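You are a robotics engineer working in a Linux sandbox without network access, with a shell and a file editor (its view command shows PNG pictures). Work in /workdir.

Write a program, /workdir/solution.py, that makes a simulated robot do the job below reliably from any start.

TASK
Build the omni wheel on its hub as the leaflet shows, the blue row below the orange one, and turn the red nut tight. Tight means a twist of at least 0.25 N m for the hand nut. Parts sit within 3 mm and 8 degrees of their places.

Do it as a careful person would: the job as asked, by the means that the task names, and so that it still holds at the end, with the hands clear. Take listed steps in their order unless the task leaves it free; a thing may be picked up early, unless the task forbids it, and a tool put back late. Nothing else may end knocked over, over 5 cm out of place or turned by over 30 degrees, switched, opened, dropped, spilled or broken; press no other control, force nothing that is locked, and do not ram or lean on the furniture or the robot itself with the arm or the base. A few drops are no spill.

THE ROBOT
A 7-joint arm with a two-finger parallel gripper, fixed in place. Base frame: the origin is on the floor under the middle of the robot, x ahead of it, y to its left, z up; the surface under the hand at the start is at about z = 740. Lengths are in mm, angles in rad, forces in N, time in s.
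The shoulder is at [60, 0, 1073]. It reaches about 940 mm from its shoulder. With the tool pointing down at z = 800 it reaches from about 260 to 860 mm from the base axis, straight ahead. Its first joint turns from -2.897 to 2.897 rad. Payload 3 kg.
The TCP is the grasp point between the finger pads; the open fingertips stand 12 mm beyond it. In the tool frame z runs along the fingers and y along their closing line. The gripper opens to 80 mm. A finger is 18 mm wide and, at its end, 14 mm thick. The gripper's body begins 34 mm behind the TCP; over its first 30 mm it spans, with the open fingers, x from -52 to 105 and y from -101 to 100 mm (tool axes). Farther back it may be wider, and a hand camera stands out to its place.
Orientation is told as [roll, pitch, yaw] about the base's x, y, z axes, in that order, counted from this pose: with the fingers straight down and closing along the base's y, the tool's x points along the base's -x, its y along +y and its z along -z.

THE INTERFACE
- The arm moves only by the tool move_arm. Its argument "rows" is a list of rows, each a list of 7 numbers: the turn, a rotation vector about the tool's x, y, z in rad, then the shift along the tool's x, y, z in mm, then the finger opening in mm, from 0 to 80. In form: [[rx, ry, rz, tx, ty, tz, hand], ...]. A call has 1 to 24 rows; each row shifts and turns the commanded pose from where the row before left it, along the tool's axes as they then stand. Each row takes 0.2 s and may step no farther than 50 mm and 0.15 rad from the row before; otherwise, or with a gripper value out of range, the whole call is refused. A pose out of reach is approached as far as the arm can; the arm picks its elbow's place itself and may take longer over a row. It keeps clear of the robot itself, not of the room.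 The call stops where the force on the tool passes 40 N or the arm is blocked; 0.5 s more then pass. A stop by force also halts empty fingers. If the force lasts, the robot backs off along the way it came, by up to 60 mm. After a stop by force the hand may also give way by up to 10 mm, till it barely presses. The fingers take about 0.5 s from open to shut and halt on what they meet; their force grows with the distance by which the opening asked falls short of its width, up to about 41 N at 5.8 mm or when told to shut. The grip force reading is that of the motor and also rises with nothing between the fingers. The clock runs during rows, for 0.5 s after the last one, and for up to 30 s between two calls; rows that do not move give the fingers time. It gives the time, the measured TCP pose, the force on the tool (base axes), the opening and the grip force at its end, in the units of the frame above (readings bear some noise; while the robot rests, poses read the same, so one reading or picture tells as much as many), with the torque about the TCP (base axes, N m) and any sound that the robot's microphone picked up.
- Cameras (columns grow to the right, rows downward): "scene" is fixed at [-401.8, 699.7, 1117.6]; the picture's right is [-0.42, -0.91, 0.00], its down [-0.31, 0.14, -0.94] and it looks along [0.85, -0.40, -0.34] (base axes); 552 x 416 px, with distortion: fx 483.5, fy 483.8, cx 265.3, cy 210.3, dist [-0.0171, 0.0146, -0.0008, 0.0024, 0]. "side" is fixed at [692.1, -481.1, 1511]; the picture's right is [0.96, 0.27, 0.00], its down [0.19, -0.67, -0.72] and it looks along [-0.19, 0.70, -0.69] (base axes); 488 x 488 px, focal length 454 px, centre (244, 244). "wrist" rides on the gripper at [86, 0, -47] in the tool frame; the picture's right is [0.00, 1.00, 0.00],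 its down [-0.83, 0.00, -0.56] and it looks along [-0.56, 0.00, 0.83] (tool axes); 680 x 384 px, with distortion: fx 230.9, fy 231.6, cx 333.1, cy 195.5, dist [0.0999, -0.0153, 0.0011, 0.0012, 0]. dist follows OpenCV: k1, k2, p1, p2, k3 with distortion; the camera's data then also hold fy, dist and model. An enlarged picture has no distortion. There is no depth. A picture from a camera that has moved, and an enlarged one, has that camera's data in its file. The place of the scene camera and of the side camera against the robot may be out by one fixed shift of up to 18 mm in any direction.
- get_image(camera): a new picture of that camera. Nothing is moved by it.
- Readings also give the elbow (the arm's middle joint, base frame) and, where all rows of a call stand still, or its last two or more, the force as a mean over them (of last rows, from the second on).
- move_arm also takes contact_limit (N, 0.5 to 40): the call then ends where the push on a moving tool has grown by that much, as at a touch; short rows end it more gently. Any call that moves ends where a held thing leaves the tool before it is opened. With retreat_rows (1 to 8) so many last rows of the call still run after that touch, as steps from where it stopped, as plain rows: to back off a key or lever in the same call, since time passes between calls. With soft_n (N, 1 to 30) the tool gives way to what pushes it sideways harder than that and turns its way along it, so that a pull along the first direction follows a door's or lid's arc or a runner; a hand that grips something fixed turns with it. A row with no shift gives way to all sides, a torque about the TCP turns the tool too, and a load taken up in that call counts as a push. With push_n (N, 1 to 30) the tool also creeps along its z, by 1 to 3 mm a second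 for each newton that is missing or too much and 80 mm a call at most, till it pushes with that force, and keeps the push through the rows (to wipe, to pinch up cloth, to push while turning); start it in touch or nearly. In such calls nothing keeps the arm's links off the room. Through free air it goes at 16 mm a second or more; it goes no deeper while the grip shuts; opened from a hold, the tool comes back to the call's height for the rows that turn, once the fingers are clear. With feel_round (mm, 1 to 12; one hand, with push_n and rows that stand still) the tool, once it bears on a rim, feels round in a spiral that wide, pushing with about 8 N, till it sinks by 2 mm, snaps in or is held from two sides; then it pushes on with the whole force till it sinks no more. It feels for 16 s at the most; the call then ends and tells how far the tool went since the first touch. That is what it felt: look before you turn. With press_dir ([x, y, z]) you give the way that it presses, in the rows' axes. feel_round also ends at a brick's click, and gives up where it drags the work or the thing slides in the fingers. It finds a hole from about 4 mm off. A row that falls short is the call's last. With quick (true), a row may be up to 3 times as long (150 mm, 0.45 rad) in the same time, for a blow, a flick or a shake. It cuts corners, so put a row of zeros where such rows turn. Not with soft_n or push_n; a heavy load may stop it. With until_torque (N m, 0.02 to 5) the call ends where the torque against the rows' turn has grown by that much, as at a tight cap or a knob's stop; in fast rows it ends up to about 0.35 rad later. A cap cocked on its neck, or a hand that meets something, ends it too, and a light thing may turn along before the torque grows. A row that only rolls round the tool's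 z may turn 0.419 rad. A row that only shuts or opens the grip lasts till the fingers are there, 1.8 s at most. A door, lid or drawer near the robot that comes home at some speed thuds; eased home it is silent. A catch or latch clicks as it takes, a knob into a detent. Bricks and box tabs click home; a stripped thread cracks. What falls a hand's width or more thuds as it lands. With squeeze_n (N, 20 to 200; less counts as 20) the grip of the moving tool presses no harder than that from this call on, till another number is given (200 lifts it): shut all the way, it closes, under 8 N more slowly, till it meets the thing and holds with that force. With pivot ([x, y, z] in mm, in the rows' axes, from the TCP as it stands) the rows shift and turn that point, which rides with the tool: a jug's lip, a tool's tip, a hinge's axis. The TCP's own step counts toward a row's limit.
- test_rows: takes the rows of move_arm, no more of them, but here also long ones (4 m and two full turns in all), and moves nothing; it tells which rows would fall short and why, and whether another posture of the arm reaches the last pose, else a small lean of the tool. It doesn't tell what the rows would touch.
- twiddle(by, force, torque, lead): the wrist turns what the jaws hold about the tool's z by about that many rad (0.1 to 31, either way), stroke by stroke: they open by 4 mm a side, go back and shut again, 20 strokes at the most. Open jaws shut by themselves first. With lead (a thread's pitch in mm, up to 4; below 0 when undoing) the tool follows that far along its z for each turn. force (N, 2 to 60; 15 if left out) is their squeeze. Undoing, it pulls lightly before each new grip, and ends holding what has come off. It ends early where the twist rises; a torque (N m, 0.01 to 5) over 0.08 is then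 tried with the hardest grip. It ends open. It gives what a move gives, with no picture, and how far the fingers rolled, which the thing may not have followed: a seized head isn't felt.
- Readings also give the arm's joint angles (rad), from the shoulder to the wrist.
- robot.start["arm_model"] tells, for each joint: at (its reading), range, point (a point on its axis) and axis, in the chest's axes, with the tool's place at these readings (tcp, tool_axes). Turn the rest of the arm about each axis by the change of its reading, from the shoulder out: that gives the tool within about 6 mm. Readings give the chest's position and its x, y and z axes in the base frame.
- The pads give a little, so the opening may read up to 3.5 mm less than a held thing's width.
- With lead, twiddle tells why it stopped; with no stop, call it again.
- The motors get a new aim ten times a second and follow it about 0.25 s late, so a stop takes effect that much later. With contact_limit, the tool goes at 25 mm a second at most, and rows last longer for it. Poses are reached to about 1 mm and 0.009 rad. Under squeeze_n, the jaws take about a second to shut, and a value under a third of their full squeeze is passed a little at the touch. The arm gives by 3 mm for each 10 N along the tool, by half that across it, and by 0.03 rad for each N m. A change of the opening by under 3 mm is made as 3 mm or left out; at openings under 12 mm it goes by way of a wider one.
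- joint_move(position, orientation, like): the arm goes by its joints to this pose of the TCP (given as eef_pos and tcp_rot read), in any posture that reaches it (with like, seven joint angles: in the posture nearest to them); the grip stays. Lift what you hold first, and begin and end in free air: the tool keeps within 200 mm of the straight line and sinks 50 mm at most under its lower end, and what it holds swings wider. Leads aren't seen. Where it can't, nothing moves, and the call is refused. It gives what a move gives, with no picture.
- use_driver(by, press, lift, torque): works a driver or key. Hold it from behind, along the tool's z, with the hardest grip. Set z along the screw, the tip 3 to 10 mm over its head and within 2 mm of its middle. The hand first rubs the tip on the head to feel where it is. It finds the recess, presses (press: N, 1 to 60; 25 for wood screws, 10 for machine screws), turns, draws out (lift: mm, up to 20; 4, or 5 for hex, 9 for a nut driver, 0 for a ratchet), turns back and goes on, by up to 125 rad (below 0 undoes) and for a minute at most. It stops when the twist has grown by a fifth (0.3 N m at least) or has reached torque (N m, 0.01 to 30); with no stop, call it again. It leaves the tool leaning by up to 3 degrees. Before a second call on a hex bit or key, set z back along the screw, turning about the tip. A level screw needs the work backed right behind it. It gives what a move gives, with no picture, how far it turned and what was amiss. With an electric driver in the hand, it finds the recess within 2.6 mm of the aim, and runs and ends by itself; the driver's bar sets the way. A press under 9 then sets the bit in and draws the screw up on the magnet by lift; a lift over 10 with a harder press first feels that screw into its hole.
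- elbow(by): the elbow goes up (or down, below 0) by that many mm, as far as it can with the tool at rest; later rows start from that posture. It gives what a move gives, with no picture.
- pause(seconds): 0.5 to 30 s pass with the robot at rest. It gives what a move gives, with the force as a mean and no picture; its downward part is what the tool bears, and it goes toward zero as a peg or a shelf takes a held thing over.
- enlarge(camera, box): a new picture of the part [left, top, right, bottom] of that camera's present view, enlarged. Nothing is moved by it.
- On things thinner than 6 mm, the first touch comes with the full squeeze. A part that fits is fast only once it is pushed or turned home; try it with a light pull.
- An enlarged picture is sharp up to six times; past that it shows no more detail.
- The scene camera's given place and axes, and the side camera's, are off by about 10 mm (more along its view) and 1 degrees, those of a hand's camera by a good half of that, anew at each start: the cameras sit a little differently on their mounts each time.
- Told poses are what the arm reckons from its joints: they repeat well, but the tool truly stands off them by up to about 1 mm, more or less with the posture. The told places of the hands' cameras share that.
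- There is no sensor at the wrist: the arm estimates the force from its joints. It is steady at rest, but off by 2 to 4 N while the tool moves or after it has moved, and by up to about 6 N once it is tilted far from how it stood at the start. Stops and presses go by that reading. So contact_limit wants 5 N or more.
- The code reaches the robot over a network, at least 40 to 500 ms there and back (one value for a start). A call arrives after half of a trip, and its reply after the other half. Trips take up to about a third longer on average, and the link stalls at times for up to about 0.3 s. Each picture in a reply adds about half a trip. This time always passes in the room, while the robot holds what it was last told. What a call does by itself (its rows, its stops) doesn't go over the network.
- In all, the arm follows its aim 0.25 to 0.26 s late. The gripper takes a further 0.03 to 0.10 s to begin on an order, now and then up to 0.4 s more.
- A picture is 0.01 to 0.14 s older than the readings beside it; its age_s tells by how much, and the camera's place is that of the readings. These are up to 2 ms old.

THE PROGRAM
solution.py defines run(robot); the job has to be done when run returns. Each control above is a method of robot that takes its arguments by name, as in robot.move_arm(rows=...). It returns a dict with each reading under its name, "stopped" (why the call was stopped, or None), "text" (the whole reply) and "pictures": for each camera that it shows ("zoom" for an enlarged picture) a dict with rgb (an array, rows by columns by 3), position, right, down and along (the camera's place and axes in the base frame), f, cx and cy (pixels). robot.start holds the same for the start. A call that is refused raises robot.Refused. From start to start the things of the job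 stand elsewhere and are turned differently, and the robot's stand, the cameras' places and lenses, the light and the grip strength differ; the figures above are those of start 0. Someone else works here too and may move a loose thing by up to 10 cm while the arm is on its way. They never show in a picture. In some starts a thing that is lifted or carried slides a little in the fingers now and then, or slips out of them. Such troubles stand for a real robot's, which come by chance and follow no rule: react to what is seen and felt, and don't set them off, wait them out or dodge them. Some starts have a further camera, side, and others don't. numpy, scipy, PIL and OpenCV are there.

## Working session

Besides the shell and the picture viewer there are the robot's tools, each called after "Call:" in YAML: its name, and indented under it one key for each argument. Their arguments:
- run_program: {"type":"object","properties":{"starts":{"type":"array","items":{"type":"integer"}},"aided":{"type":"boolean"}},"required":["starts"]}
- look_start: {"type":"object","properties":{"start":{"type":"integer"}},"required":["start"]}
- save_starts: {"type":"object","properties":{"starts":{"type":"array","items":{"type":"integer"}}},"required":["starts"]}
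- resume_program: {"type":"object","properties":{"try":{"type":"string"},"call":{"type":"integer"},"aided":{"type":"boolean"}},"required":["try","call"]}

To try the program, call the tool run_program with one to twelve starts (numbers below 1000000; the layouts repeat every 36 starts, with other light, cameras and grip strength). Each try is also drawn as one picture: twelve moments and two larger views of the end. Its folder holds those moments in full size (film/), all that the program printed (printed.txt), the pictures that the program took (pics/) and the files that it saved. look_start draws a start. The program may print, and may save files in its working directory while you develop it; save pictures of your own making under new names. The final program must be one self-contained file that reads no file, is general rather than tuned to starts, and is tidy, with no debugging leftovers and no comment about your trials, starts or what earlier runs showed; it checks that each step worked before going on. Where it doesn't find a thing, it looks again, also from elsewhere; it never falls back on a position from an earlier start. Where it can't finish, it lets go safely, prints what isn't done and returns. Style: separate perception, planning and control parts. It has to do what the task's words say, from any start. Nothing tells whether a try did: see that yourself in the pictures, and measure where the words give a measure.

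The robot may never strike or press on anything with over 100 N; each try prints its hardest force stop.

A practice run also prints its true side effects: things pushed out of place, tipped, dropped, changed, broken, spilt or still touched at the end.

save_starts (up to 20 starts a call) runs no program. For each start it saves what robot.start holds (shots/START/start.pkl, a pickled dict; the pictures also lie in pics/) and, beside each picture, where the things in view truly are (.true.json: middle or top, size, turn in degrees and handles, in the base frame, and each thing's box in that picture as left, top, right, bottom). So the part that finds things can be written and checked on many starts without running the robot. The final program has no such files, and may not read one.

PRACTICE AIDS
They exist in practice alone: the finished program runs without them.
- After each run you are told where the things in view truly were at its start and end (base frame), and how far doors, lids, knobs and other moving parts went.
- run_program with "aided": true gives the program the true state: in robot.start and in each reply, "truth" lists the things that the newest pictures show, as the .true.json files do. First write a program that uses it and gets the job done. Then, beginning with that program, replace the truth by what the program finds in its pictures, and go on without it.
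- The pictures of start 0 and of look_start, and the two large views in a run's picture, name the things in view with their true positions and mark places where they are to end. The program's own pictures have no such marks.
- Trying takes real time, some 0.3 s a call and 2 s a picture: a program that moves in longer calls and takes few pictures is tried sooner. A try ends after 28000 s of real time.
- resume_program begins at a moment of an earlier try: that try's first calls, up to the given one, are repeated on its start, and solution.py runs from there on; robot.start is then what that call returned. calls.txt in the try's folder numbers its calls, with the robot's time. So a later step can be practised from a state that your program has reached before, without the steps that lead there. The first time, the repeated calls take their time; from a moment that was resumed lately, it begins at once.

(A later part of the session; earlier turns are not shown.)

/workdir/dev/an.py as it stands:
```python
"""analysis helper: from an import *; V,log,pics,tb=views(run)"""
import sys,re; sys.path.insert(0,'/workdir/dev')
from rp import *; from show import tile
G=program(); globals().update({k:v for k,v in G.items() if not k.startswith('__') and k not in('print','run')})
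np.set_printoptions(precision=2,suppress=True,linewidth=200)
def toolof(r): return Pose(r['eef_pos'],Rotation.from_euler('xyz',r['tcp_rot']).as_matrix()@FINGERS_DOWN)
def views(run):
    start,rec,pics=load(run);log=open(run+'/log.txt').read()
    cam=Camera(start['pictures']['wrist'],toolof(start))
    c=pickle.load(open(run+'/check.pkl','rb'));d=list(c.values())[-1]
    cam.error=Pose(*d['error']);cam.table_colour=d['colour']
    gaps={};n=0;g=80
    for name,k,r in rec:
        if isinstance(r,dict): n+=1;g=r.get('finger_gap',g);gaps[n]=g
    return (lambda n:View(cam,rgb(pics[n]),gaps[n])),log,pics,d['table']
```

```bash
cd /workdir && cat dev/src/4_control.py && sed -n 325,345p dev/src/5_job.py && cat dev/wrap.py
```

```text
# ======================================================================================
# Control: the arm, the fingers and the camera
# ======================================================================================

class Mishap(Exception):
    """A step went wrong in a way that another try may mend."""


class GiveUp(Exception):
    """The job can't be finished."""


class Arm:
    """Moves the tool to poses in the base frame, keeping count of the pose last commanded."""

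    def __init__(self, robot):
        self.robot, self.reading = robot, robot.start
        self.aim, self.opening = self.pose, 80.0
        self.camera = Camera(robot.start["pictures"]["wrist"], self.pose)

    @property
    def pose(self):
        turn = Rotation.from_euler("xyz", self.reading["tcp_rot"]).as_matrix()
        return Pose(self.reading["eef_pos"], turn @ FINGERS_DOWN)

    @property
    def gap(self):
        return float(self.reading["finger_gap"])

    @property
    def torque(self):
        """The twist on the tool about the vertical."""
        return float(self.reading["moment"][2])

    @property
    def is_contorted(self):
        """Whether the wrist or the shoulder has flipped over, which costs the arm much of its reach."""
        _, _, upper_arm, _, forearm, wrist, _ = self.reading["joint angles"]
        return abs(upper_arm) > 2.0 or (abs(forearm) > 1.6 and wrist < 0)

    def _rows(self, poses):
        steps = [a.inv() @ b for a, b in zip([self.aim] + poses, poses)]
        return [[*map(float, to_rotvec(step.R)), *map(float, step.p), self.opening] for step in steps]

    def _track(self, aim):
        """Takes the pose that was read for the commanded one, where they differ by more than noise."""
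        pose = self.pose
        off = np.abs(pose.p - aim.p) > 0.75
        askew = np.linalg.norm(to_rotvec(pose.R @ aim.R.T)) > 0.011
        self.aim = Pose(np.where(off, pose.p, aim.p), pose.R if askew else aim.R)

    def can_follow(self, waypoints):
        try:
            return "fall short" not in self.robot.test_rows(rows=self._rows(waypoints))["text"]
        except self.robot.Refused:
            return False

    def follow(self, waypoints, step=48.0, **options):
        """Goes through the waypoints in straight lines. Gives whether it got to the last."""
        poses = [pose for a, b in zip([self.aim] + waypoints, waypoints)
                 for pose in between(a, b, step, 0.145)] + waypoints[-1:]
        for first in range(0, len(poses), 24):
            batch = poses[first:first + 24]
            self.reading = self.robot.move_arm(rows=self._rows(batch), **options)
            if self.reading["stopped"] or np.linalg.norm(self.pose.p - batch[-1].p) > 12:
                self.aim = self.pose
                return False
            self.aim = batch[-1]
        self._track(self.aim)
        return True

    def move(self, *waypoints, step=48.0):
        """A move through free air."""
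        if not self.follow(list(waypoints), step):
            raise Mishap(f"a move was cut short ({self.reading['stopped']})")

    def settle(self, pose, leeway=0.7):
        """A short move, repeated for what is left of it while the tool ends off the pose."""
        for _ in range(3):
            self.move(pose, step=15.0)
            self.aim = self.pose
            if flat_distance(self.aim.p, pose.p) < leeway:
                break

    def swing(self, path):
        """Goes through these joint angles, as far as the robot agrees to."""
        with contextlib.suppress(self.robot.Refused):
            for angles in path:
                pose = tool_by_joints(self.robot.start, angles)
                turn = Rotation.from_matrix(pose.R @ FINGERS_DOWN.T).as_euler("xyz")
                self.reading = self.robot.joint_move(position=pose.p.tolist(), orientation=turn.tolist(),
                                                     like=angles.tolist())
        self.aim = self.pose

    def feel(self, pose, force=8.0):
        """A slow move that ends at a touch. Gives how far from the pose it ended."""
        self.follow([pose], 5.0, contact_limit=force)
        return float(np.linalg.norm(self.pose.p - pose.p))

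    def press(self, force):
        """Creeps along the tool till it pushes with this force. Gives whether it came to rest."""
        for _ in range(5):
            before = self.pose.p
            self.reading = self.robot.move_arm(rows=self._rows([self.aim] * 10), push_n=force)
            self.aim = self.pose
            if np.linalg.norm(self.pose.p - before) < 0.25:
                return True
        return False

    def feel_round(self, width, force):
        """Feels round on a rim for the way in, and pushes on till the tool sinks no more."""
        self.reading = self.robot.move_arm(rows=self._rows([self.aim] * 10), push_n=force,
                                           feel_round=width)
        self.aim = self.pose

    def fingers(self, opening):
        self.opening = float(np.clip(opening, 0, 80))
        self.reading = self.robot.move_arm(rows=self._rows([self.aim] * 2))

    def spin(self, turn, torque):
        """Turns what is between the fingers, stroke by stroke. Gives whether the twist rose."""
        self.reading = self.robot.twiddle(by=turn, torque=torque, lead=0.01)
        self.aim, self.opening = self.pose, self.gap
        return bool(self.reading["stopped"])

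    def twist(self, turn, torque):
        """One slow stroke about the tool's z. Gives whether the twist rose to the torque."""
        stroke = between(self.aim, self.aim.turned("z", turn), 1.0, turn / 23)
        self.follow(stroke, until_torque=torque)
        return "torque" in (self.reading["stopped"] or "")

    def look(self):
        return View(self.camera, self.robot.get_image(camera="wrist")["pictures"]["wrist"], self.gap)

    def zoom(self, points):
        """An enlarged picture of the points."""
        box = self.camera.box_around(self.pose, points)
        if box is None:
            return self.look()
        picture = self.robot.enlarge(camera="wrist", box=box)["pictures"]["zoom"]
        return View(self.camera, picture, self.gap)


def gripped(thing, grasp, tool):
    """The thing in the tool's frame once the jaws have shut, which centres it between them."""
    planned, found = grasp.hand.inv(), tool.inv() @ thing.pose
    return in_hand(thing.shape, Pose([found.p[0], planned.p[1], found.p[2]], planned.R))


def in_hand(shape, pose):
    """The pose in the tool's frame; a roller, being round, is taken to have its top toward the hand."""
    return upright(pose, -UP) if shape is ROLLER else pose


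class Assembly:
    """Puts the parts on the hub."""

    def __init__(self, bench):
        self.bench, self.arm, self.scene = bench, bench.arm, bench.scene
        self.plates = []    # those on the hub, from the lowest up
        self.row = {}       # the rollers in the top carrier, by slot
        self.unsure = False  # whether the row has to be looked at before work on it goes on


# ---- development wrapper ----
import pickle as _pk, traceback as _tb, time as _tm
np.set_printoptions(linewidth=200, suppress=True, precision=1)
_LOG, _REC, _ST = [], [], dict(n=0, t=0.0)
_print = print
def print(*a):
    _LOG.append(f"[{_ST['n']} {_ST['t']:.0f}s] " + " ".join(map(str, a)))
def _f(t):
    if t is None: return "None"
    return f"{_name(t.shape)} {t.pose.p} yaw {t.pose.yaw/DEG:.1f} tilt {t.pose.tilt/DEG:.1f} q {t.quality:.2f}"
def _name(s):
    for n, x in (("roller", ROLLER), ("heldroller", HELD_ROLLER), ("nut", NUT), ("hub", HUB), ("base", HUB_BASE), ("rack", RACK)):
        if s is x: return n
    return s.shade + ("Carrier" if s.height > 10 else "Cover")
class _Spy:
    def __init__(s, robot):
        s._r, s.start, s.Refused = robot, robot.start, robot.Refused
        for p in s.start["pictures"].values(): p["n"] = 0
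    def __getattr__(s, name):
        def call(**k):
            try: r = getattr(s._r, name)(**k)
            except s.Refused as e:
                _REC.append((name, k, str(e))); print("REFUSED", name, e); raise
            _ST["n"] += 1; _ST["t"] = r.get("t", _ST["t"])
            for p in r.get("pictures", {}).values(): p["n"] = _ST["n"]
            _REC.append((name, k, {a: ({c: {x: y for x, y in p.items() if x != "rgb"} for c, p in b.items()} if a == "pictures" else b) for a, b in r.items()}))
            if r.get("stopped"): print("  stop:", r["stopped"][:90], r["eef_pos"], r["ft_force"], r["finger_gap"])
            if name == "test_rows" and "short" in r["text"]: print("  test:", r["text"][:130])
            if "sound" in r: print("  sound:", r["sound"])
            return r
        return call
def _spy(owner, name, fmt):
    old = owner[name] if isinstance(owner, dict) else getattr(owner, name)
    def new(*a, **k):
        r = old(*a, **k)
        m = fmt(r, *a, **k)
        if m: print(m)
        return r
    if isinstance(owner, dict): owner[name] = new
    else: setattr(owner, name, new)
_G = globals()
_spy(_G, "calibrate", lambda r, c, u, t=None: f"calib {len(u)} {_f(r)} err {c.error.p} {1000*to_rotvec(c.error.R)} res {max(np.abs(x.pose.p-r.pose.p).max() for x in u):.1f} colour {c.table_colour}")
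_spy(_G, "find_leaflet", lambda r, *a: f"leaflet {r and r.corners[:3].ravel()}")
_spy(_G, "locate_hub", lambda r, b, v: f"{_f(r)} | {_f(b)}")
_spy(_G, "spot_rack", lambda r, *a: _f(r))
_spy(_G, "locate_held", lambda r, h, v: f"  held {r.pose.p} moved {r.pose.p-h.pose.p} turn {to_rotvec(r.pose.R@h.pose.R.T)/DEG} q {r.quality:.2f}")
_spy(Bench, "measure", lambda r, s, t, v: f" measured {r} {_f(t)} fit {_ST['fit'].quality:.2f}" if not r else f" measured {_f(t)}")
_spy(Bench, "pick", lambda r, s, t: " gone" if not r else f" picked final={s.grasp.final} gap {s.arm.gap} open {s.grasp.opening:.0f} tilt {s.arm.pose.tilt/DEG:.0f} hand {s.grasp.hand.p} yaw {s.grasp.hand.yaw/DEG:.0f}")
_spy(Bench, "release", lambda r, s, sp: f" released {_f(r)}")
_spy(Assembly, "clear_hub", lambda r, s: "stock " + "; ".join(f"{_name(t.shape)} {t.pose.p.round()} {t.quality:.2f}" for t in s.scene.loose))
_spy(_G, "locate_on_hub", lambda r, sh, pl, v, sc: f"ONHUB {_f(r)} dz {r.pose.p[2]-pl.p[2]:.1f} dyaw {wrap(r.pose.yaw-pl.yaw,SECTOR)/DEG:.1f}")
_spy(_G, "spot_strays", lambda r, *a: "strays " + "; ".join(map(_f, r)))
_spy(_G, "is_pushed_down", lambda r, c, p, v: f"  {'MISS' if r else 'in'} dz {((_ST['fit'].pose@c.pose.inv()).apply(p)-p)[2]:.1f} q {_ST['fit'].quality:.2f} kin {(Pose(p, min((roller_seat(c,k) for k in range(6)), key=lambda s: np.linalg.norm(s.p-p)).R).inv()@_ST['b'].carried().pose).p}")
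_spy(Bench, "__init__", lambda r, s, a: _ST.update(b=s))
_spy(Bench, "unwind", lambda r, s: f"UNWIND {s.arm.reading['joint angles']}")
_spy(Arm, "twist", lambda r, s, *k: f"TWIST {r} {s.reading['moment']} {s.reading['tcp_rot']} {s.gap} {s.reading['grip_force']}")
_spy(Arm, "spin", lambda r, s, *k: f"TWIDDLE {s.reading['fingers rolled']} {r} {s.pose.p} {s.reading['moment']} {s.reading['joint angles']}")
_spy(Arm, "feel_round", lambda r, s, *k: f"FEELROUND {s.pose.p} {s.reading['text'].split('chest axes')[1][60:]!r}")
_spy(Arm, "feel", lambda r, s, *k: f"  feel short {r:.1f} {s.pose.p} {s.reading['ft_force']}")
_spy(_G, "fit_pose", lambda r, *a, **k: _ST.update(fit=r))
_spy(Assembly, "remeasure", lambda r, s, *a: f"  carrier {s.plates[-1].pose.p} {s.plates[-1].pose.yaw/DEG:.2f} q {_ST['fit'].quality:.2f}")
_spy(_G, "is_seated", lambda r, c, k, v: f"SEAT {k} {r} off {(roller_seat(c,k).inv()@_ST['fit'].pose).p} axle {(roller_seat(c,k).inv()@_ST['fit'].pose).R[1,0]/DEG:.1f} q {_ST['fit'].quality:.2f}")
_spy(_G, "holds_pins", lambda r, c, k, v: None if r else f"NOPINS {k}")
_spy(Arm, "press", lambda r, s, f: f"press {r} {s.pose.p} {s.reading['ft_force']}")
_SHAPES = {_name(s): s for s in (ROLLER, NUT, HUB, HUB_BASE, RACK, *CARRIER.values(), *COVER.values())}
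_CHECK = {}
def _pack(t): return t and (_name(t.shape), t.pose.p, t.pose.R, t.quality)
def _unpack(t): return t and Thing(_SHAPES[t[0]], Pose(t[1], t[2]), t[3])
def _snap(a, step):
    s, c = a.scene, a.arm.camera
    _CHECK[_ST["n"]] = dict(step=step, error=(c.error.p, c.error.R), colour=c.table_colour, table=s.table, leaflet=s.leaflet and s.leaflet.corners,
        fix=[_pack(t) for t in (s.rack, s.base, s.hub)], loose=[_pack(t) for t in s.loose], mounted=[_pack(t) for t in s.mounted], landmarks=list(s.landmarks),
        plates=[s.mounted.index(t) for t in a.plates], row={k: s.mounted.index(t) for k, t in a.row.items()})
_steps = Assembly.steps
def _wrapped_steps(a):
    steps, first = _steps(a), 0
    if "RESUME" in _G:
        d, s, c = RESUME, a.scene, a.arm.camera
        c.error, c.table_colour, s.table, s.leaflet = Pose(*d["error"]), d["colour"], d["table"], d["leaflet"] is not None and Solid(d["leaflet"]) or None
        s.rack, s.base, s.hub = map(_unpack, d["fix"]); s.loose, s.mounted, s.landmarks = list(map(_unpack, d["loose"])), list(map(_unpack, d["mounted"])), d["landmarks"]
        a.plates, a.row, first = [s.mounted[i] for i in d["plates"]], {k: s.mounted[i] for k, i in d["row"].items()}, d["step"]
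        a.arm.opening = a.arm.gap
        print(f"calib 0 resumed [0 0 {s.table}] err {c.error.p} {1000*to_rotvec(c.error.R)} colour {c.table_colour}")
    def wrapped(i, name, step):
        def go():
            if i: _snap(a, i)
            print("STEP", i, name, f"cpu {_tm.process_time():.0f}"); step()
        return name, go
    return [wrapped(i, *s) for i, s in enumerate(steps)][first:]
Assembly.steps = _wrapped_steps
_run = run
def run(robot):
    t0 = _tm.process_time()
    if "RESUME" in _G and "REPLAY" not in _G: robot.start["pictures"] = robot.get_image(camera="wrist")["pictures"]
    try: _run(_Spy(robot))
    except Exception: print(_tb.format_exc())
    print(f"cpu {_tm.process_time()-t0:.0f}")
    if "REPLAY" not in _G:
        open("log.txt", "w").write("\n".join(_LOG) + "\n")
        _pk.dump(({a: b for a, b in robot.start.items()}, _REC), open("rec.pkl", "wb"))
        _pk.dump(_CHECK, open("check.pkl", "wb"))
        _print("\n".join(l[-300:] for l in _LOG if "Trying" in l or "Stopped" in l or "Trace" in l or "built" in l)[-500:])
```

```bash
cd /workdir && cat dev/src/1_model.py
```

```text
"""Builds the omni wheel on its hub in the leaflet's order and turns the nut tight.

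Blue carrier, six rollers, blue cover, orange carrier, six rollers, orange cover, red nut.
The file has five parts: the models of the things, perception, planning, control, and the job.
Lengths are in mm, angles in rad, and poses in the base frame unless said otherwise.
"""
import contextlib
import copy
import functools
import heapq
import itertools
from dataclasses import dataclass, field, replace

import cv2
import numpy as np
from scipy.optimize import least_squares
from scipy.spatial import ConvexHull
from scipy.spatial.transform import Rotation

# ======================================================================================
# Models: geometry, and the shapes of the things
# ======================================================================================

UP = np.array([0.0, 0.0, 1.0])
FINGERS_DOWN = np.diag([-1.0, 1.0, -1.0])
SECTOR = np.pi / 3
DEG = np.pi / 180

TABLE_GUESS = 740.0
PLATE_RADIUS = 74.4
CORE_WIDTH = 58.2                  # across the flats between a plate's spokes
NECK_RADIUS, NECK_WIDTH = 40.5, 13.5
SLOT_RADIUS, SLOT_SINK = 65.0, 2.7  # a seated roller's axis: from the hub, below the carrier's top
ROLLER_RADIUS = 10.9
FLANGE_HEIGHT = 34.0               # over the table
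HEX_LENGTH, SHAFT_LENGTH = 40.5, 63.3  # over the flange
ROW_GAP = 1.0                      # between the blue cover and the orange carrier
TIGHT = 0.25                       # the nut's least twist, in N m
LEAFLET_WIDTH, LEAFLET_HEIGHT = 420.0, 285.0

SHOULDER = np.array([60.0, 0.0, 1073.0])
UPPER_ARM, FOREARM, WRIST_BACK, WRIST_OFFSET = 326.6, 392.8, 207.0, 88.0


def rot(axis, angle):
    """The matrix of a turn about "x", "y" or "z"."""
    i, j = {"x": (1, 2), "y": (2, 0), "z": (0, 1)}[axis]
    matrix = np.eye(3)
    matrix[i, i] = matrix[j, j] = np.cos(angle)
    matrix[j, i], matrix[i, j] = np.sin(angle), -np.sin(angle)
    return matrix


def from_rotvec(vector):
    return Rotation.from_rotvec(vector).as_matrix()


def to_rotvec(matrix):
    return Rotation.from_matrix(matrix).as_rotvec()


def unit(vectors):
    return vectors / np.maximum(np.linalg.norm(vectors, axis=-1, keepdims=True), 1e-9)


def wrap(angle, period=2 * np.pi):
    return (angle + period / 2) % period - period / 2


def both_ways(*values):
    return sorted({sign * value for value in values for sign in (1, -1)}, key=abs)


def flat_distance(a, b):
    return float(np.hypot(a[0] - b[0], a[1] - b[1]))


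class Pose:
    """A place p and axes R (as columns)."""

    def __init__(self, p=(0, 0, 0), R=None):
        self.p = np.array(p, float)
        self.R = np.eye(3) if R is None else np.array(R, float)

    @classmethod
    def level(cls, x, y, z, yaw):
        return cls((x, y, z), rot("z", yaw))

    def __matmul__(self, other):
        return Pose(self.apply(other.p), self.R @ other.R)

    def apply(self, points):
        return np.asarray(points) @ self.R.T + self.p

    def inv(self):
        return Pose(-self.R.T @ self.p, self.R.T)

    def raised(self, height):
        return Pose(self.p + height * UP, self.R)

    def along(self, x=0.0, y=0.0, z=0.0):
        return self @ Pose((x, y, z))

    def turned(self, axis, angle):
        return Pose(self.p, self.R @ rot(axis, angle))

    @property
    def yaw(self):
        return float(np.arctan2(self.R[1, 0], self.R[0, 0]))

    @property
    def tilt(self):
        return float(np.arccos(min(1.0, abs(self.R[2, 2]))))


def regular(count, radius, phase=0.0):
    angles = phase + np.arange(count) * 2 * np.pi / count
    return np.c_[np.cos(angles), np.sin(angles)] * np.reshape(radius, (-1, 1))


def hexagon(across_flats, phase=0.0):
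    """A hexagon with a flat that faces the angle phase."""
    return regular(6, across_flats / np.sqrt(3), phase + SECTOR / 2)


def rectangle(half_x, half_y, y=0.0):
    return np.array([[1, -1], [1, 1], [-1, 1], [-1, -1]]) * [half_x, half_y] + [0.0, y]


def at_height(outline, z):
    return np.c_[outline, np.full(len(outline), z)]


def extrude(outline, bottom, top):
    return np.vstack([at_height(outline, bottom), at_height(outline, top)])


def turn_outline(outline, angle):
    return outline @ rot("z", angle)[:2, :2].T


def spoke_from_half(half):
    """Completes a spoke's outline by mirroring it about the spoke's axis, 30 degrees from x."""
    mirrored = turn_outline(np.array(half) * [1, -1], SECTOR)
    return np.vstack([half, mirrored[::-1]])


def finger_boxes(opening):
    """The fingers' tips and roots as pairs of opposite corners, in the tool's frame."""
    boxes = []
    for side in (1, -1):
        for inner, outer, half, back, front in ((0, 14, 9, -10, 12), (2, 26, 10.5, -34, -10)):
            ys = sorted(side * (opening / 2 + y) for y in (inner, outer))
            boxes.append((np.array([-half, ys[0], back]), np.array([half, ys[1], front])))
    return boxes


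class Solid:
    """A convex body, as the planes that bound it."""

    def __init__(self, corners, planes=None):
        self.corners = corners
        if planes is None:
            planes = np.unique(ConvexHull(corners).equations.round(4), axis=0)
        self.planes = planes
        self.low, self.high = corners.min(0), corners.max(0)

    def placed(self, pose):
        normals = self.planes[:, :3] @ pose.R.T
        return Solid(pose.apply(self.corners), np.c_[normals, self.planes[:, 3] - normals @ pose.p])

    def distance(self, points):
        """The least distance of the points from the body, below 0 inside; never too large."""
        return float((points @ self.planes[:, :3].T + self.planes[:, 3]).max(1).min())


class Prism:
    """A thing with a flat top and upright sides, its origin in the middle of its underside.

    rings are the top's outlines, holes running clockwise; shade names the picture channel
    in which the top is brighter than what lies beside it. rest is the origin's height over what
    the thing lies on, and least_seen the number of outline points that a good fit needs.
    """

    def __init__(self, rings, height, shade, solids, period, wall=None, spacing=4.0):
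        self.rings, self.height, self.shade, self.period = rings, height, shade, period
        self.solids = [Solid(corners) for corners in solids]
        self.wall = wall or height
        self.rest, self.least_seen, self.hole_phase = 0.0, 20, 0.0
        self.radius = max(np.linalg.norm(ring, axis=1).max() for ring in rings)
        points, tangents = [], []
        for ring in rings:
            for a, b in zip(ring, np.roll(ring, -1, 0)):
                count = max(1, int(round(np.linalg.norm(b - a) / spacing)))
                points += [a + (b - a) * (i + 0.5) / count for i in range(count)]
                tangents += [unit(b - a)] * count
        self.points = at_height(np.array(points), height)
        self.tangents = at_height(np.array(tangents), 0.0)
        self.outward = np.cross(self.tangents, UP)
        self.cloud = np.vstack([self.points, self.points * [1, 1, 0]])

    def contour(self, eye):
        """Edge points, tangents, outward normals, and how wide the side below each shows."""
        facing = (unit(eye - self.points) * self.outward).sum(1)
        return self.points, self.tangents, self.outward, self.wall * np.maximum(facing, 0)


class Barrel:
    """A roller, its origin in its middle and its axle along x."""

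    shade, period, rest, height, radius = "dark", np.pi, ROLLER_RADIUS, 0.0, 25.0
    least_seen = 60

    def __init__(self):
        stations = np.linspace(-17.9, 17.9, 15)
        radii = ROLLER_RADIUS - 2.15 * (stations / 18) ** 2
        self.skin = self._revolve([-18.9, *stations, 18.9], [7.2, *radii, 7.2], 60)
        self.rings = [np.vstack([np.c_[stations, -radii], np.c_[stations, radii][::-1]])]
        body = self._revolve(stations[::7], radii[::7] + [1.3, 0.5, 1.3], 8)
        axle = self._revolve([-25, 25], [2, 2], 4)
        self.solids = [Solid(body), Solid(axle)]
        self.cloud = np.vstack([self._revolve(stations, radii, 12), axle])

    @staticmethod
    def _revolve(stations, radii, count):
        return np.vstack([np.c_[np.full(count, s), regular(count, r)]
                          for s, r in zip(stations, radii)])

    def contour(self, eye, count=90):
        """The outline as it is seen from eye; see Prism.contour."""
        sight = unit(-eye)
        right = unit(np.cross(sight, [0.1, 0.99, 0.1] if abs(sight[1]) < 0.8 else UP))
        rays = self.skin - eye
        flat = np.c_[rays @ right, rays @ np.cross(sight, right)] / (rays @ sight)[:, None]
        order = cv2.convexHull((flat * 1000).astype(np.float32), returnPoints=False).ravel()
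        order = np.r_[order, order[0]]
        run = np.r_[0, np.cumsum(np.linalg.norm(np.diff(flat[order], axis=0), axis=1))]
        marks = (np.arange(count) + 0.5) * run[-1] / count
        piece = np.searchsorted(run, marks) - 1
        a, b = self.skin[order[piece]], self.skin[order[piece + 1]]
        points = a + (b - a) * ((marks - run[piece]) / np.diff(run)[piece])[:, None]
        outward = unit(np.cross(b - a, points - eye))
        outward *= np.sign((outward * points).sum(1, keepdims=True))
        return points, unit(b - a), outward, np.zeros(count)


class HeldBarrel(Barrel):
    """A roller in the fingers, where the bright end of its pin shows against the barrel."""

    def contour(self, eye, count=90):
        ring = np.c_[np.zeros(24), regular(24, 1.0)]
        pin = 2.0 * ring + [24.7 * np.sign(eye[0]), 0, 0], np.cross(ring, [1, 0, 0]), -ring, np.zeros(24)
        return tuple(np.concatenate(pair) for pair in zip(super().contour(eye, count), pin))


def plate(colour, slotted):
    """A carrier or cover. Its x axis runs through a gap; hole_phase is where its hole has a flat."""
    side = [(29.1, 9.1), (47.65, 19.95)]
    slot = [(62.65, 19.95), (62.65, 25.9), (67.45, 25.9), (67.45, 19.95)]
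    rim = [(71.55, 19.95), (69.97, 25.85), (64.5, 37.1)]
    spoke = spoke_from_half(side + slot * slotted + rim)
    height, hole_phase = (13.6 if slotted else 8.6), (0.0 if colour == "blue" else SECTOR / 2)
    pieces = [hexagon(CORE_WIDTH)] + [turn_outline(spoke_from_half(half), k * SECTOR)
                                      for half in (side, side[1:] + rim) for k in range(6)]
    rings = [np.vstack([turn_outline(spoke, k * SECTOR) for k in range(6)]),
             hexagon(24.5, hole_phase)[::-1]]
    shape = Prism(rings, height, colour, [extrude(p, 0, height) for p in pieces], SECTOR)
    shape.hole_phase = hole_phase
    return shape


ROLLER, HELD_ROLLER = Barrel(), HeldBarrel()
CARRIER = {colour: plate(colour, True) for colour in ("blue", "orange")}
COVER = {colour: plate(colour, False) for colour in ("blue", "orange")}
NUT = Prism([regular(72, 21.28 + 0.62 * np.cos(np.arange(72) * SECTOR)), regular(32, 10.6)[::-1]],
            16.0, "red", [extrude(regular(12, 22.0), 0, 16)], np.pi / 6)
HUB = Prism([hexagon(44.5)], 0.0, "bright",
            [extrude(hexagon(24.2), 0, HEX_LENGTH + 5), extrude(regular(10, 10.3), 0, SHAFT_LENGTH),
             extrude(regular(12, 33.0), -FLANGE_HEIGHT, 0)], SECTOR, wall=0.1, spacing=2.0)
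BASE_FLOOR, RACK_FLOOR = 8.0, 4.0
HUB_BASE = Prism([rectangle(44.5, 59.5)], 6.0, "dark", [extrude(rectangle(45, 60), 0, BASE_FLOOR)],
                 np.pi)
RAIL_PLACES, RAIL_HEIGHT = (-90, -45, -22.5, 22.5, 45, 90), 17.4
RAILS = [rectangle(96, 2, y) for y in RAIL_PLACES]
RACK = Prism(RAILS, RAIL_HEIGHT, "bright", [extrude(rail, 0, RAIL_HEIGHT) for rail in RAILS]
             + [extrude(rectangle(96, 96), 0, RACK_FLOOR)], np.pi, RAIL_HEIGHT - RACK_FLOOR, 8.0)


@dataclass(eq=False)
class Thing:
    """Something that was seen: its shape, its pose and how well the two fit the picture."""
    shape: object
    pose: Pose
    quality: float = 0.0
    view: object = None

    def solids(self):
        return [solid.placed(self.pose) for solid in self.shape.solids]

    def cloud(self):
        return self.pose.apply(self.shape.cloud)

    def become(self, other):
        vars(self).update(vars(other))

    def is_under(self, point, margin=0.0):
        """Whether the point lies over the box that bounds the thing."""
        outside = np.abs(self.pose.inv().apply(point)) - self.shape.cloud.max(0)
        return bool(outside[:2].max() < margin)

    @property
    def range(self):
        """From how far it was seen."""
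        return float(np.linalg.norm(self.pose.p - self.view.eye)) if self.view else 0.0


def roller_seat(carrier, slot):
    """The pose of a roller that lies in one of the carrier's six pairs of slots."""
    return carrier.pose.turned("z", slot * SECTOR) @ Pose(
        (SLOT_RADIUS, 0, carrier.shape.height - SLOT_SINK), rot("z", np.pi / 2))


def best_of(things):
    return max(things, key=lambda thing: thing.quality, default=None)


def solids_of(things):
    return [solid for thing in things if thing is not None for solid in thing.solids()]


@dataclass
class Scene:
    """All that is known of the bench."""
    table: float = TABLE_GUESS
    leaflet: Solid = None
    rack: Thing = None
    base: Thing = None
    hub: Thing = None
    loose: list = field(default_factory=list)
    mounted: list = field(default_factory=list)
    landmarks: list = field(default_factory=list)   # points known to lie on the table
    taken: list = field(default_factory=list)       # spots where something unseen was felt

    def in_rack(self, point):
        return self.rack is not None and self.rack.is_under(point)

    def floor(self, point):
        """The height of the table, or of the rack or the hub's base on it, under the point."""
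        for fixture, height, margin in ((self.rack, RACK_FLOOR, 0.0), (self.base, BASE_FLOOR, 4.0)):
            if fixture is not None and fixture.is_under(point, margin):
                return self.table + height
        return self.table
```

```bash
cd /workdir && cat dev/t45.py; echo ------; cat dev/t46.py; echo ------; cat dev/t47.py
```

```text
from an import *
import multiprocessing as mp
def work(run):
    V,log,pics,tb=views(run);start,rec,_=load(run);R=[None]+[r for _,_,r in rec if isinstance(r,dict)];K=[None]+[k for _,k,r in rec if isinstance(r,dict)]
    out=[];shape=None;count=0
    for line in log.split('\n'):
        m=re.match(r'\[(\d+) \d+s\] +(.*)',line)
        if not m: continue
        n,t=int(m[1]),m[2]
        if t.startswith('STEP'): shape=CARRIER['blue' if 'blue' in t else 'orange']
        if t.startswith('held'): hp=np.array(re.search(r'\[(.*?)\]',t)[1].split(),float);hn=n
        if t.startswith('carrier'):
            mm=re.match(r'carrier \[(.*?)\] ([-\d.]+)',t);car=Thing(shape,Pose.level(*np.array(mm[1].split(),float),float(mm[2])*DEG))
        if t.startswith(('MISS','in dz')):
            miss=t.startswith('MISS');count=count+1
            v=V(n);h=Thing(ROLLER,upright(Pose(hp),-UP));v0=V(hn)
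            h=locate_held(locate_held(h,v0),v0);h.pose=upright(h.pose,-UP)
            slot=min(range(6),key=lambda k:np.linalg.norm(roller_seat(car,k).p-v.tool.p));seat=roller_seat(car,slot)
            rol=Thing(ROLLER,v.tool@h.pose)
            hub=Thing(HUB,Pose.level(*car.pose.p[:2],tb+34,0))
            f=fit_pose(shape,car.pose,[v.without(hub.solids()[:2]+rol.solids())],(1,1,5,.1,.1,.04),(4,2.5,1.2,.6))
            s2=roller_seat(f,slot);pins=lambda s,tool:(s.inv()@tool@h.pose).apply([[23,0,0],[-23,0,0]])
            nearfirst=lambda p,s,tool:p if np.linalg.norm(s.apply(p[0])-v.eye)<np.linalg.norm(s.apply(p[1])-v.eye) else p[::-1]
            a=nearfirst(pins(seat,toolof(R[n-2])),seat,0);b=nearfirst(pins(s2,v.tool),s2,0);c=nearfirst(pins(seat,v.tool),seat,0)
            sg=np.sign(a[0,0])
            out.append((run[5:],n,miss,count,slot,v.tool.tilt/DEG,wrap(seat.yaw-np.pi/2-bearing(seat.p))/DEG,sg,a.mean(0)[0]*sg,a[0,1],a[1,1],c.mean(0)[0]*sg,c[0,1],c[1,1],b.mean(0)[0]*sg,b[0,1],b[1,1],b[0,2],b[1,2],f.quality,*hp))
            if not miss: count=0
    return out
if __name__=='__main__':
    runs=sorted(glob.glob('runs/02[26]_start*'))
    with mp.Pool(6) as p: res=sum(p.map(work,runs),[])
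    pickle.dump(res,open('dev/seat.pkl','wb'))
------
import pickle,numpy as np
res=pickle.load(open('dev/seat.pkl','rb'))
print('run n try slot lean dir sg | before x yn yf | after(kin) x yn yf | tipped x yn yf zn zf q')
for r in res:
    if r[2] and r[3]==1: print(r[0][9:],r[1],*r[3:5],*['%.0f'%x for x in r[5:8]],'|',*['%.1f'%x for x in r[8:11]],'|',*['%.1f'%x for x in r[11:14]],'|',*['%.1f'%x for x in r[14:20]])
A=np.array([r[2:] for r in res if r[3]==1],float);np.set_printoptions(precision=2,suppress=True,linewidth=200)
for m in (0,1): print(m,(A[:,0]==m).sum(),A[A[:,0]==m][:,3:].mean(0),'\n   sd',A[A[:,0]==m][:,3:].std(0))
for lo in range(-180,180,45): s=(A[:,4]>=lo)&(A[:,4]<lo+45);print(lo,s.sum(),A[s,0].sum(),end='; ')
print();print([(l,int(((A[:,3]>l)&(A[:,3]<=l+6)).sum()),int(A[(A[:,3]>l)&(A[:,3]<=l+6),0].sum())) for l in range(-1,35,6)])
------
from an import *
res=pickle.load(open('dev/seat.pkl','rb'));import collections
byrun=collections.defaultdict(list)
for r in res: byrun[r[0]].append(r)
shown=0;stats=collections.defaultdict(list)
for run,rs in byrun.items():
    start,rec,_=load('runs/'+run);rec=[x for x in rec if isinstance(x[2],dict)]
    for r in rs:
        n=r[1];i=n-2;seq=[]
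        while rec[i][0]=='move_arm': seq.append(i);i-=1
        seq=seq[::-1];line=[]
        for j in seq:
            a=toolof(rec[j-1][2]);g=a
            for row in rec[j][1]['rows']: g=g@Pose(row[3:6],from_rotvec(row[:3]))
            b=toolof(rec[j][2]);B=rot('z',-bearing(a.p));cmd=B@(g.p-a.p);err=B@(b.p-g.p)
            kind='feel' if j==seq[-1] else 'down' if cmd[2]<-5 else 'fix'
            if kind=='down': kind+='1' if j==seq[0] else '2'
            if not(kind=='feel' and (r[2] or r[5]<12)): stats[kind].append(np.r_[cmd,err])
            line.append(f'{kind} {cmd.round(1)}>{err.round(1)}')
        if run=='026_start278' and shown<7: print(r[2],' '.join(line).replace('  ',' '));shown+=1
for k,v in stats.items(): v=np.array(v);print(k,len(v),'mean',v.mean(0),'sd',v.std(0),'corr',[np.corrcoef(v[:,i],v[:,3+i])[0,1].round(2) for i in range(3)])
```

```bash
cd /workdir && python - <<'E'
import re
s=open('dev/t47.py').read()
s=s.replace("a=toolof(rec[j-1][2]);g=a","k=j-1\n            while 'eef_pos' not in rec[k][2]: k-=1\n            a=toolof(rec[k][2]);g=a")
s=s.replace("from an import *","from an import *\nnp.set_printoptions(precision=2,suppress=True,linewidth=200)")
open('dev/t47.py','w').write(s)
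E
python dev/t47.py; python dev/t46.py
```

```text
False down1 [ -1.2  0.5 -10.9]>[-0.3 -0.4 0. ] fix [ 0.5 0.6 -0.3]>[-0.1 0.4 0.2] down2 [ 0.1 -0.4 -7.7]>[0.5 0.3 0.3] fix [-0.5 -0.3 -0.3]>[ 0.3 -0.3 -0.5] fix [-0.3 0.3 0.5]>[ 0.2 -0.4 -0.5] feel [-0.2 0.4 -4.5]>[-0.4 -0.  1.1]
False down1 [ 0.5  0.4 -10.8]>[ 0.4 -0.3 0.3] down2 [-0.  0.3 -7.5]>[ 0.1 0.6 -0.3] fix [-0.1 -0.6 0.3]>[-0.4 -0.5 -0.1] fix [0.4 0.5 0.1]>[ 0.7 -0.2 0.8] feel [-0.7 0.2 -5.8]>[0.2 0.1 0.2]
True down1 [ 0.2 -0.1 -11. ]>[-0.5 -0.2 -0.2] down2 [-0.1 0.5 -7.8]>[0.7 0.4 0.4] fix [-0.7 -0.4 -0.4]>[0.5 0. 0.3] fix [-0.5 -0. -0.3]>[-0.1 -0.7 -1. ] feel [ 0.1 0.7 -4. ]>[-1.  0.4 0.4]
True down1 [ -0.8  0.2 -11.4]>[-0.5 0.2 -0.1] down2 [ 0.1 0.4 -7.4]>[-0.1 -0.1 0.3] feel [ 0.1 0.1 -5.3]>[0.6 0.7 0.6]
True down1 [ 0.8 -0.2 -10.8]>[ 0.6 -0.8 -0.3] fix [ 0.  0.9 -0.3]>[ 0.3 -0. -0. ] down2 [-0.3 0. -7.5]>[-0.  0.6 0.7] fix [ 0. -0.6 -0.7]>[-0.6 0.4 0.2] fix [ 0.6 -0.4 -0.2]>[ 0.3 -0. -0.2] feel [-0.3 0. -4.8]>[-0.1 -0.6 0.5]
True down1 [ 1.  0.4 -10.8]>[-0.2 0.2 -0.3] down2 [ 0.4 0.6 -7. ]>[ 0.4 -0.2 0. ] fix [-0.4 0.2 -0. ]>[ 0.5 -0.2 0.1] fix [-0.5 0.2 -0.1]>[-0.5 -0. -0.3] feel [ 0.5 0. -4.7]>[-0.6 0.1 0.9]
True down1 [ -0.3  0.4 -10.1]>[-0.7 0.1 1. ] down2 [ 0.5 0.4 -8.4]>[0.6 0.9 0.5] fix [-0.6 -0.9 -0.5]>[-0.1 -0.2 -0.8] feel [ 0.1 0.2 -4.2]>[-0.1 0.1 1.4]
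down1 333 mean [  0.05  -0.03 -10.9   -0.01  -0.1   -0.01] sd [0.85 0.74 0.95 0.39 0.41 0.41] corr [np.float64(0.13), np.float64(0.22), np.float64(0.14)]
fix 623 mean [-0.05  0.05 -0.07  0.05  0.01 -0.05] sd [0.53 0.52 0.62 0.44 0.4  0.51] corr [np.float64(0.43), np.float64(0.46), np.float64(0.38)]
down2 334 mean [-0.02  0.02 -7.48  0.03 -0.02  0.21] sd [0.32 0.31 0.44 0.43 0.41 0.58] corr [np.float64(0.25), np.float64(0.19), np.float64(0.26)]
feel 139 mean [-0.    0.   -5.02  0.06 -0.04  0.04] sd [0.37 0.31 0.43 0.4  0.33 0.45] corr [np.float64(0.41), np.float64(0.29), np.float64(0.54)]
run n try slot lean dir sg | before x yn yf | after(kin) x yn yf | tipped x yn yf zn zf q
19 167 1 0 17 -22 -1 | -0.3 -0.2 -0.0 | -0.2 -1.1 -1.4 | 0.5 -0.4 -0.1 6.0 5.4 0.3
19 279 1 3 17 154 1 | 0.7 0.2 0.3 | -0.7 0.1 -0.1 | 0.4 1.5 0.6 5.6 5.6 0.9
19 336 1 4 24 -141 1 | -0.1 0.2 0.4 | 0.4 -0.1 -0.2 | 0.6 2.9 3.4 8.1 9.5 0.8
21 239 1 4 17 141 1 | 0.0 0.3 0.0 | -0.4 -0.0 0.2 | 0.6 0.8 0.1 4.9 4.5 1.0
23 180 1 0 17 -28 -1 | -0.3 0.2 -0.0 | -0.7 0.2 0.2 | -0.5 1.1 0.9 4.4 4.3 0.9
23 223 1 1 22 25 -1 | -0.4 -0.0 0.2 | -0.3 -0.3 -0.1 | -0.1 0.6 0.2 4.8 3.6 0.9
24 248 1 5 17 -153 -1 | 0.1 0.4 0.3 | -0.0 -0.2 -0.3 | 0.0 0.8 0.6 4.7 4.2 0.9
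31 184 1 3 20 140 1 | -0.1 0.0 -0.1 | 0.2 0.3 0.2 | 0.3 1.1 0.8 4.9 4.9 0.9
31 218 1 4 20 -152 1 | 0.0 0.1 0.1 | 0.0 0.0 0.2 | 0.3 0.7 0.7 5.0 4.7 0.8
38 175 1 2 17 24 -1 | 0.3 0.9 0.6 | 0.3 0.3 0.5 | 0.3 0.6 0.3 5.2 3.7 0.9
38 273 1 5 21 -148 -1 | -0.7 0.0 -0.0 | -0.3 0.1 0.1 | 0.4 1.9 2.0 7.7 9.7 0.8
46 178 1 0 22 -22 -1 | 0.2 0.3 0.3 | -0.1 0.3 0.4 | 0.4 1.5 1.2 5.6 5.0 0.9
46 254 1 2 17 89 -1 | -0.1 0.2 0.3 | -0.7 -0.0 0.0 | -0.5 3.3 3.3 10.8 11.1 0.8
46 345 1 5 24 -77 -1 | 0.5 -0.0 0.1 | -0.1 0.2 0.4 | 0.3 1.3 0.9 5.3 4.8 0.9
47 218 1 2 17 152 1 | 0.3 -0.2 0.1 | 0.9 -0.1 -0.2 | 0.4 0.2 0.5 3.8 3.5 0.9
47 266 1 3 17 -141 1 | -0.1 -0.1 -0.1 | 0.3 0.1 0.2 | 0.8 0.6 0.5 5.1 5.0 0.8
49 180 1 0 20 -27 -1 | 0.0 -0.3 -0.2 | 0.2 0.5 0.6 | -0.1 0.6 0.9 3.8 3.6 1.0
49 315 1 5 17 -82 -1 | -0.6 0.1 0.1 | 0.4 -0.0 -0.0 | -0.1 0.7 0.9 4.3 4.1 0.9
263 240 1 3 20 -142 -1 | -0.6 0.3 0.1 | -0.4 0.8 1.0 | -0.5 1.2 0.9 5.1 4.1 0.9
268 224 1 3 17 152 1 | 0.2 0.2 0.2 | 0.5 -0.2 -0.1 | 1.3 0.6 0.1 4.9 4.8 0.9
277 220 1 1 17 30 -1 | -0.1 -1.0 -0.9 | -0.4 0.1 0.2 | -0.3 0.8 0.1 4.6 3.7 1.0
278 216 1 2 17 88 1 | 0.0 0.9 0.6 | 0.7 -0.1 0.1 | 0.5 0.8 1.2 5.2 5.2 0.9
278 361 1 4 17 -142 -1 | 0.3 -0.3 -0.2 | -0.2 -0.1 0.2 | 1.1 0.9 -0.0 5.0 4.2 0.9
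278 405 1 5 17 -76 -1 | -0.0 0.0 -0.1 | 0.5 0.2 0.5 | 0.8 3.1 3.1 8.3 8.9 0.8
280 239 1 1 17 21 -1 | -0.1 0.1 0.3 | -0.1 0.2 0.5 | 0.7 1.0 0.2 5.0 3.8 1.0
281 228 1 1 16 32 -1 | -0.3 0.3 0.1 | 0.6 -0.0 -0.2 | 0.3 1.1 0.7 8.5 8.4 0.9
284 239 1 5 17 -135 1 | 0.2 0.3 0.2 | -0.3 0.5 0.7 | 0.4 2.4 2.1 5.8 5.3 0.8
286 254 1 5 17 -90 -1 | -0.4 -0.1 -0.1 | -0.1 0.2 0.2 | 0.1 0.7 0.4 4.5 3.9 0.9
0 249 [ 8.97  2.71 -0.06  0.11  0.   -0.01  0.07  0.01  0.04  0.42  0.01 -0.17  1.62  1.56  0.9   0.37  0.04  6.33] 
   sd [ 8.52 99.09  1.    0.51  0.41  0.37  0.59  0.43  0.41  0.54  0.36  0.33  0.77  0.54  0.08  0.6   0.24  1.04]
1 28 [ 18.42 -19.    -0.29  -0.05   0.1    0.09  -0.     0.07   0.12   0.3    1.16   0.95   5.59   5.33   0.87   0.75   0.05   5.99] 
   sd [  2.28 105.94   0.96   0.33   0.35   0.29   0.43   0.31   0.42   0.45   0.85   0.95   1.59   2.06   0.13   0.55   0.27   0.72]
-180 34 8.0; -135 24 0.0; -90 44 4.0; -45 37 4.0; 0 34 5.0; 45 44 2.0; 90 25 0.0; 135 35 5.0; 
[(-1, 125, 0), (5, 12, 0), (11, 48, 9), (17, 86, 17), (23, 6, 2), (29, 0, 0)]
```

```bash
cd /workdir && grep -n "^def \|^class \|^    def " dev/src/2_perception.py dev/src/3_planning.py | cut -c1-140
```

```text
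dev/src/2_perception.py:7:def ramp(values, zero, one):
dev/src/2_perception.py:11:def sample(image, pixels):
dev/src/2_perception.py:19:def told_frame(picture):
dev/src/2_perception.py:24:def project(lens, points):
dev/src/2_perception.py:36:class Camera:
dev/src/2_perception.py:39:    def __init__(self, picture, tool):
dev/src/2_perception.py:46:    def mount(self):
dev/src/2_perception.py:49:    def box_around(self, tool, points):
dev/src/2_perception.py:58:class View:
dev/src/2_perception.py:61:    def __init__(self, camera, picture, opening):
dev/src/2_perception.py:67:    def refresh(self):
dev/src/2_perception.py:79:    def project(self, points):
dev/src/2_perception.py:82:    def rays(self, pixels):
dev/src/2_perception.py:90:    def blank(self, mask, corners):
dev/src/2_perception.py:100:    def without(self, solids):
dev/src/2_perception.py:108:    def shows(self, points):
dev/src/2_perception.py:111:    def channel(self, shade, blur):
dev/src/2_perception.py:121:def refreshed(views):
dev/src/2_perception.py:129:def trace(shape, pose, view):
dev/src/2_perception.py:143:def edge_strength(view, shade, pixels, normals, width):
dev/src/2_perception.py:151:class Matches:
dev/src/2_perception.py:159:    def misses(self, pose):
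dev/src/2_perception.py:163:def match_edges(shape, pose, view, reach):
dev/src/2_perception.py:192:def fit_pose(shape, guess, views, spread, reaches=(2.5, 1.2, 0.6), start=None):
dev/src/2_perception.py:215:def search_pose(shape, guess, view, spans, step):
dev/src/2_perception.py:235:def on_table(shift=10.0, lift=0.5, turn=0.3):
dev/src/2_perception.py:243:def upright(roller_pose, up=UP):
dev/src/2_perception.py:250:def has_slots(thing):
dev/src/2_perception.py:252:    def brightness(spot):
dev/src/2_perception.py:264:def calibrate(camera, sightings, table):
dev/src/2_perception.py:272:    def unpack(x):
dev/src/2_perception.py:276:    def misses(x):
dev/src/2_perception.py:292:def sight_plate(closeups):
dev/src/2_perception.py:305:def table_colour(views, plates):
dev/src/2_perception.py:316:def evidence(view, what):
dev/src/2_perception.py:334:def match_outline(view, scene, what, rings, z, period, least, cell=2.0, band=8.0):
dev/src/2_perception.py:373:def distinct(things, distance):
dev/src/2_perception.py:382:def standing(pose, z):
dev/src/2_perception.py:386:def is_on_bench(thing, scene):
dev/src/2_perception.py:397:def spot_plates(view, scene, colour):
dev/src/2_perception.py:405:def plates_in(views, scene):
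dev/src/2_perception.py:410:def identify_plate(rough):
dev/src/2_perception.py:417:def locate_flat(thing, views, span=0.0):
dev/src/2_perception.py:429:def spot_nuts(view, scene):
dev/src/2_perception.py:435:def seek_roller(view, centres, span, tilts=(0.0,)):
dev/src/2_perception.py:444:def first_good(fits, enough=0.85):
dev/src/2_perception.py:454:def behind_rails(view, scene, point):
dev/src/2_perception.py:463:def locate_roller(guess, views, scene):
dev/src/2_perception.py:479:def is_black(roller):
dev/src/2_perception.py:488:def pin_pairs(view, scene, fixture):
dev/src/2_perception.py:502:def spot_rollers(view, scene, farthest):
dev/src/2_perception.py:519:def spot_strays(views, scene, level, free_seats):
dev/src/2_perception.py:535:def fit_in_depth(guess, views):
dev/src/2_perception.py:546:def locate(thing, views, scene):
dev/src/2_perception.py:552:def facing(view, scene, point):
dev/src/2_perception.py:562:def lines_up(sighting, thing):
dev/src/2_perception.py:569:def update_scene(scene, view, farthest=400.0):
dev/src/2_perception.py:598:def holds_pins(carrier, slot, view):
dev/src/2_perception.py:600:    def tint(points):
dev/src/2_perception.py:611:def is_seated(carrier, slot, view):
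dev/src/2_perception.py:620:def is_pushed_down(carrier, point, view):
dev/src/2_perception.py:626:def locate_on_hub(shape, place, views, scene):
dev/src/2_perception.py:635:def is_home(part, place):
dev/src/2_perception.py:639:def locate_held(held, view):
dev/src/2_perception.py:664:def spot_base(views, scene):
dev/src/2_perception.py:672:def locate_hub(base, view):
dev/src/2_perception.py:680:def spot_rack(views, scene):
dev/src/2_perception.py:690:def locate_rack(guess, view, span):
dev/src/2_perception.py:695:def follow_rack(scene, view):
dev/src/2_perception.py:706:def print_points(views, table, leeway):
dev/src/2_perception.py:725:def leaflet_edge(views, foot, across, slope, printed):
dev/src/2_perception.py:741:def find_leaflet(views, table, leeway):
dev/src/3_planning.py:12:def box_skin(low, high, spacing):
dev/src/3_planning.py:19:def finger_skin(opening):
dev/src/3_planning.py:32:class Posture:
dev/src/3_planning.py:40:    def behind(cls, tool):
dev/src/3_planning.py:56:    def strain(self):
dev/src/3_planning.py:64:def strain(tool):
dev/src/3_planning.py:68:class Room:
dev/src/3_planning.py:71:    def __init__(self, scene, without=None, extra=()):
dev/src/3_planning.py:79:    def clearance(self, points, enough):
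dev/src/3_planning.py:89:    def hides(self, eye, point):
dev/src/3_planning.py:94:    def slack(self, tool, opening, load=None, enough=3.0):
dev/src/3_planning.py:108:def wheel_room(scene, height=45.0):
dev/src/3_planning.py:113:def cheapest_first(options, extra_cost):
dev/src/3_planning.py:126:def by_cost(options):
dev/src/3_planning.py:130:def tightness(slack):
dev/src/3_planning.py:134:def turning(tool, present):
dev/src/3_planning.py:142:class Grasp:
dev/src/3_planning.py:150:    def fits(self, gap):
dev/src/3_planning.py:157:def leaning(centre, yaw, pitch=0.0, roll=0.0):
dev/src/3_planning.py:161:def roller_grasps():
dev/src/3_planning.py:182:def plate_grasps(shape):
dev/src/3_planning.py:196:def nut_grasps():
dev/src/3_planning.py:204:def grasps_of(shape):
dev/src/3_planning.py:209:def plan_lift(scene, room, thing):
dev/src/3_planning.py:220:def grasp_cost(room, thing, grasp, lift):
dev/src/3_planning.py:233:def plan_grasps(scene, thing, present, extra=(), final_only=False):
dev/src/3_planning.py:241:    def extra_cost(grasp):
dev/src/3_planning.py:249:def is_handy(scene, thing, present, extra=()):
dev/src/3_planning.py:256:def plan_set_downs(scene, held, present, opening):
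dev/src/3_planning.py:275:    def extra_cost(pose):
dev/src/3_planning.py:287:def plan_seatings(scene, seat, held, present):
dev/src/3_planning.py:291:    def extra_cost(turn):
dev/src/3_planning.py:301:def plan_threadings(scene, place, held, present):
dev/src/3_planning.py:306:    def extra_cost(pose):
dev/src/3_planning.py:314:def lowest_over_hub(scene, tool):
dev/src/3_planning.py:324:def at_ease(tool):
dev/src/3_planning.py:336:def bearing(point):
dev/src/3_planning.py:340:def looking_at(mount, point, axes, distance):
dev/src/3_planning.py:346:def plan_looks(scene, mount, point, distance, like):
dev/src/3_planning.py:354:    def extra_cost(tool):
dev/src/3_planning.py:364:def survey_poses(table, bearings):
dev/src/3_planning.py:370:def plan_calibration(scene, plates, high, low):
dev/src/3_planning.py:372:    def preference(plate):
dev/src/3_planning.py:386:def plan_search(scene, near):
dev/src/3_planning.py:401:def between(a, b, step, turn):
dev/src/3_planning.py:409:def sweep(a, b):
dev/src/3_planning.py:424:def tool_by_joints(start, angles):
dev/src/3_planning.py:433:def plan_unwinding(scene, start, angles, opening, load):
dev/src/3_planning.py:446:def plan_route(scene, start, goal, opening, load=None):
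```

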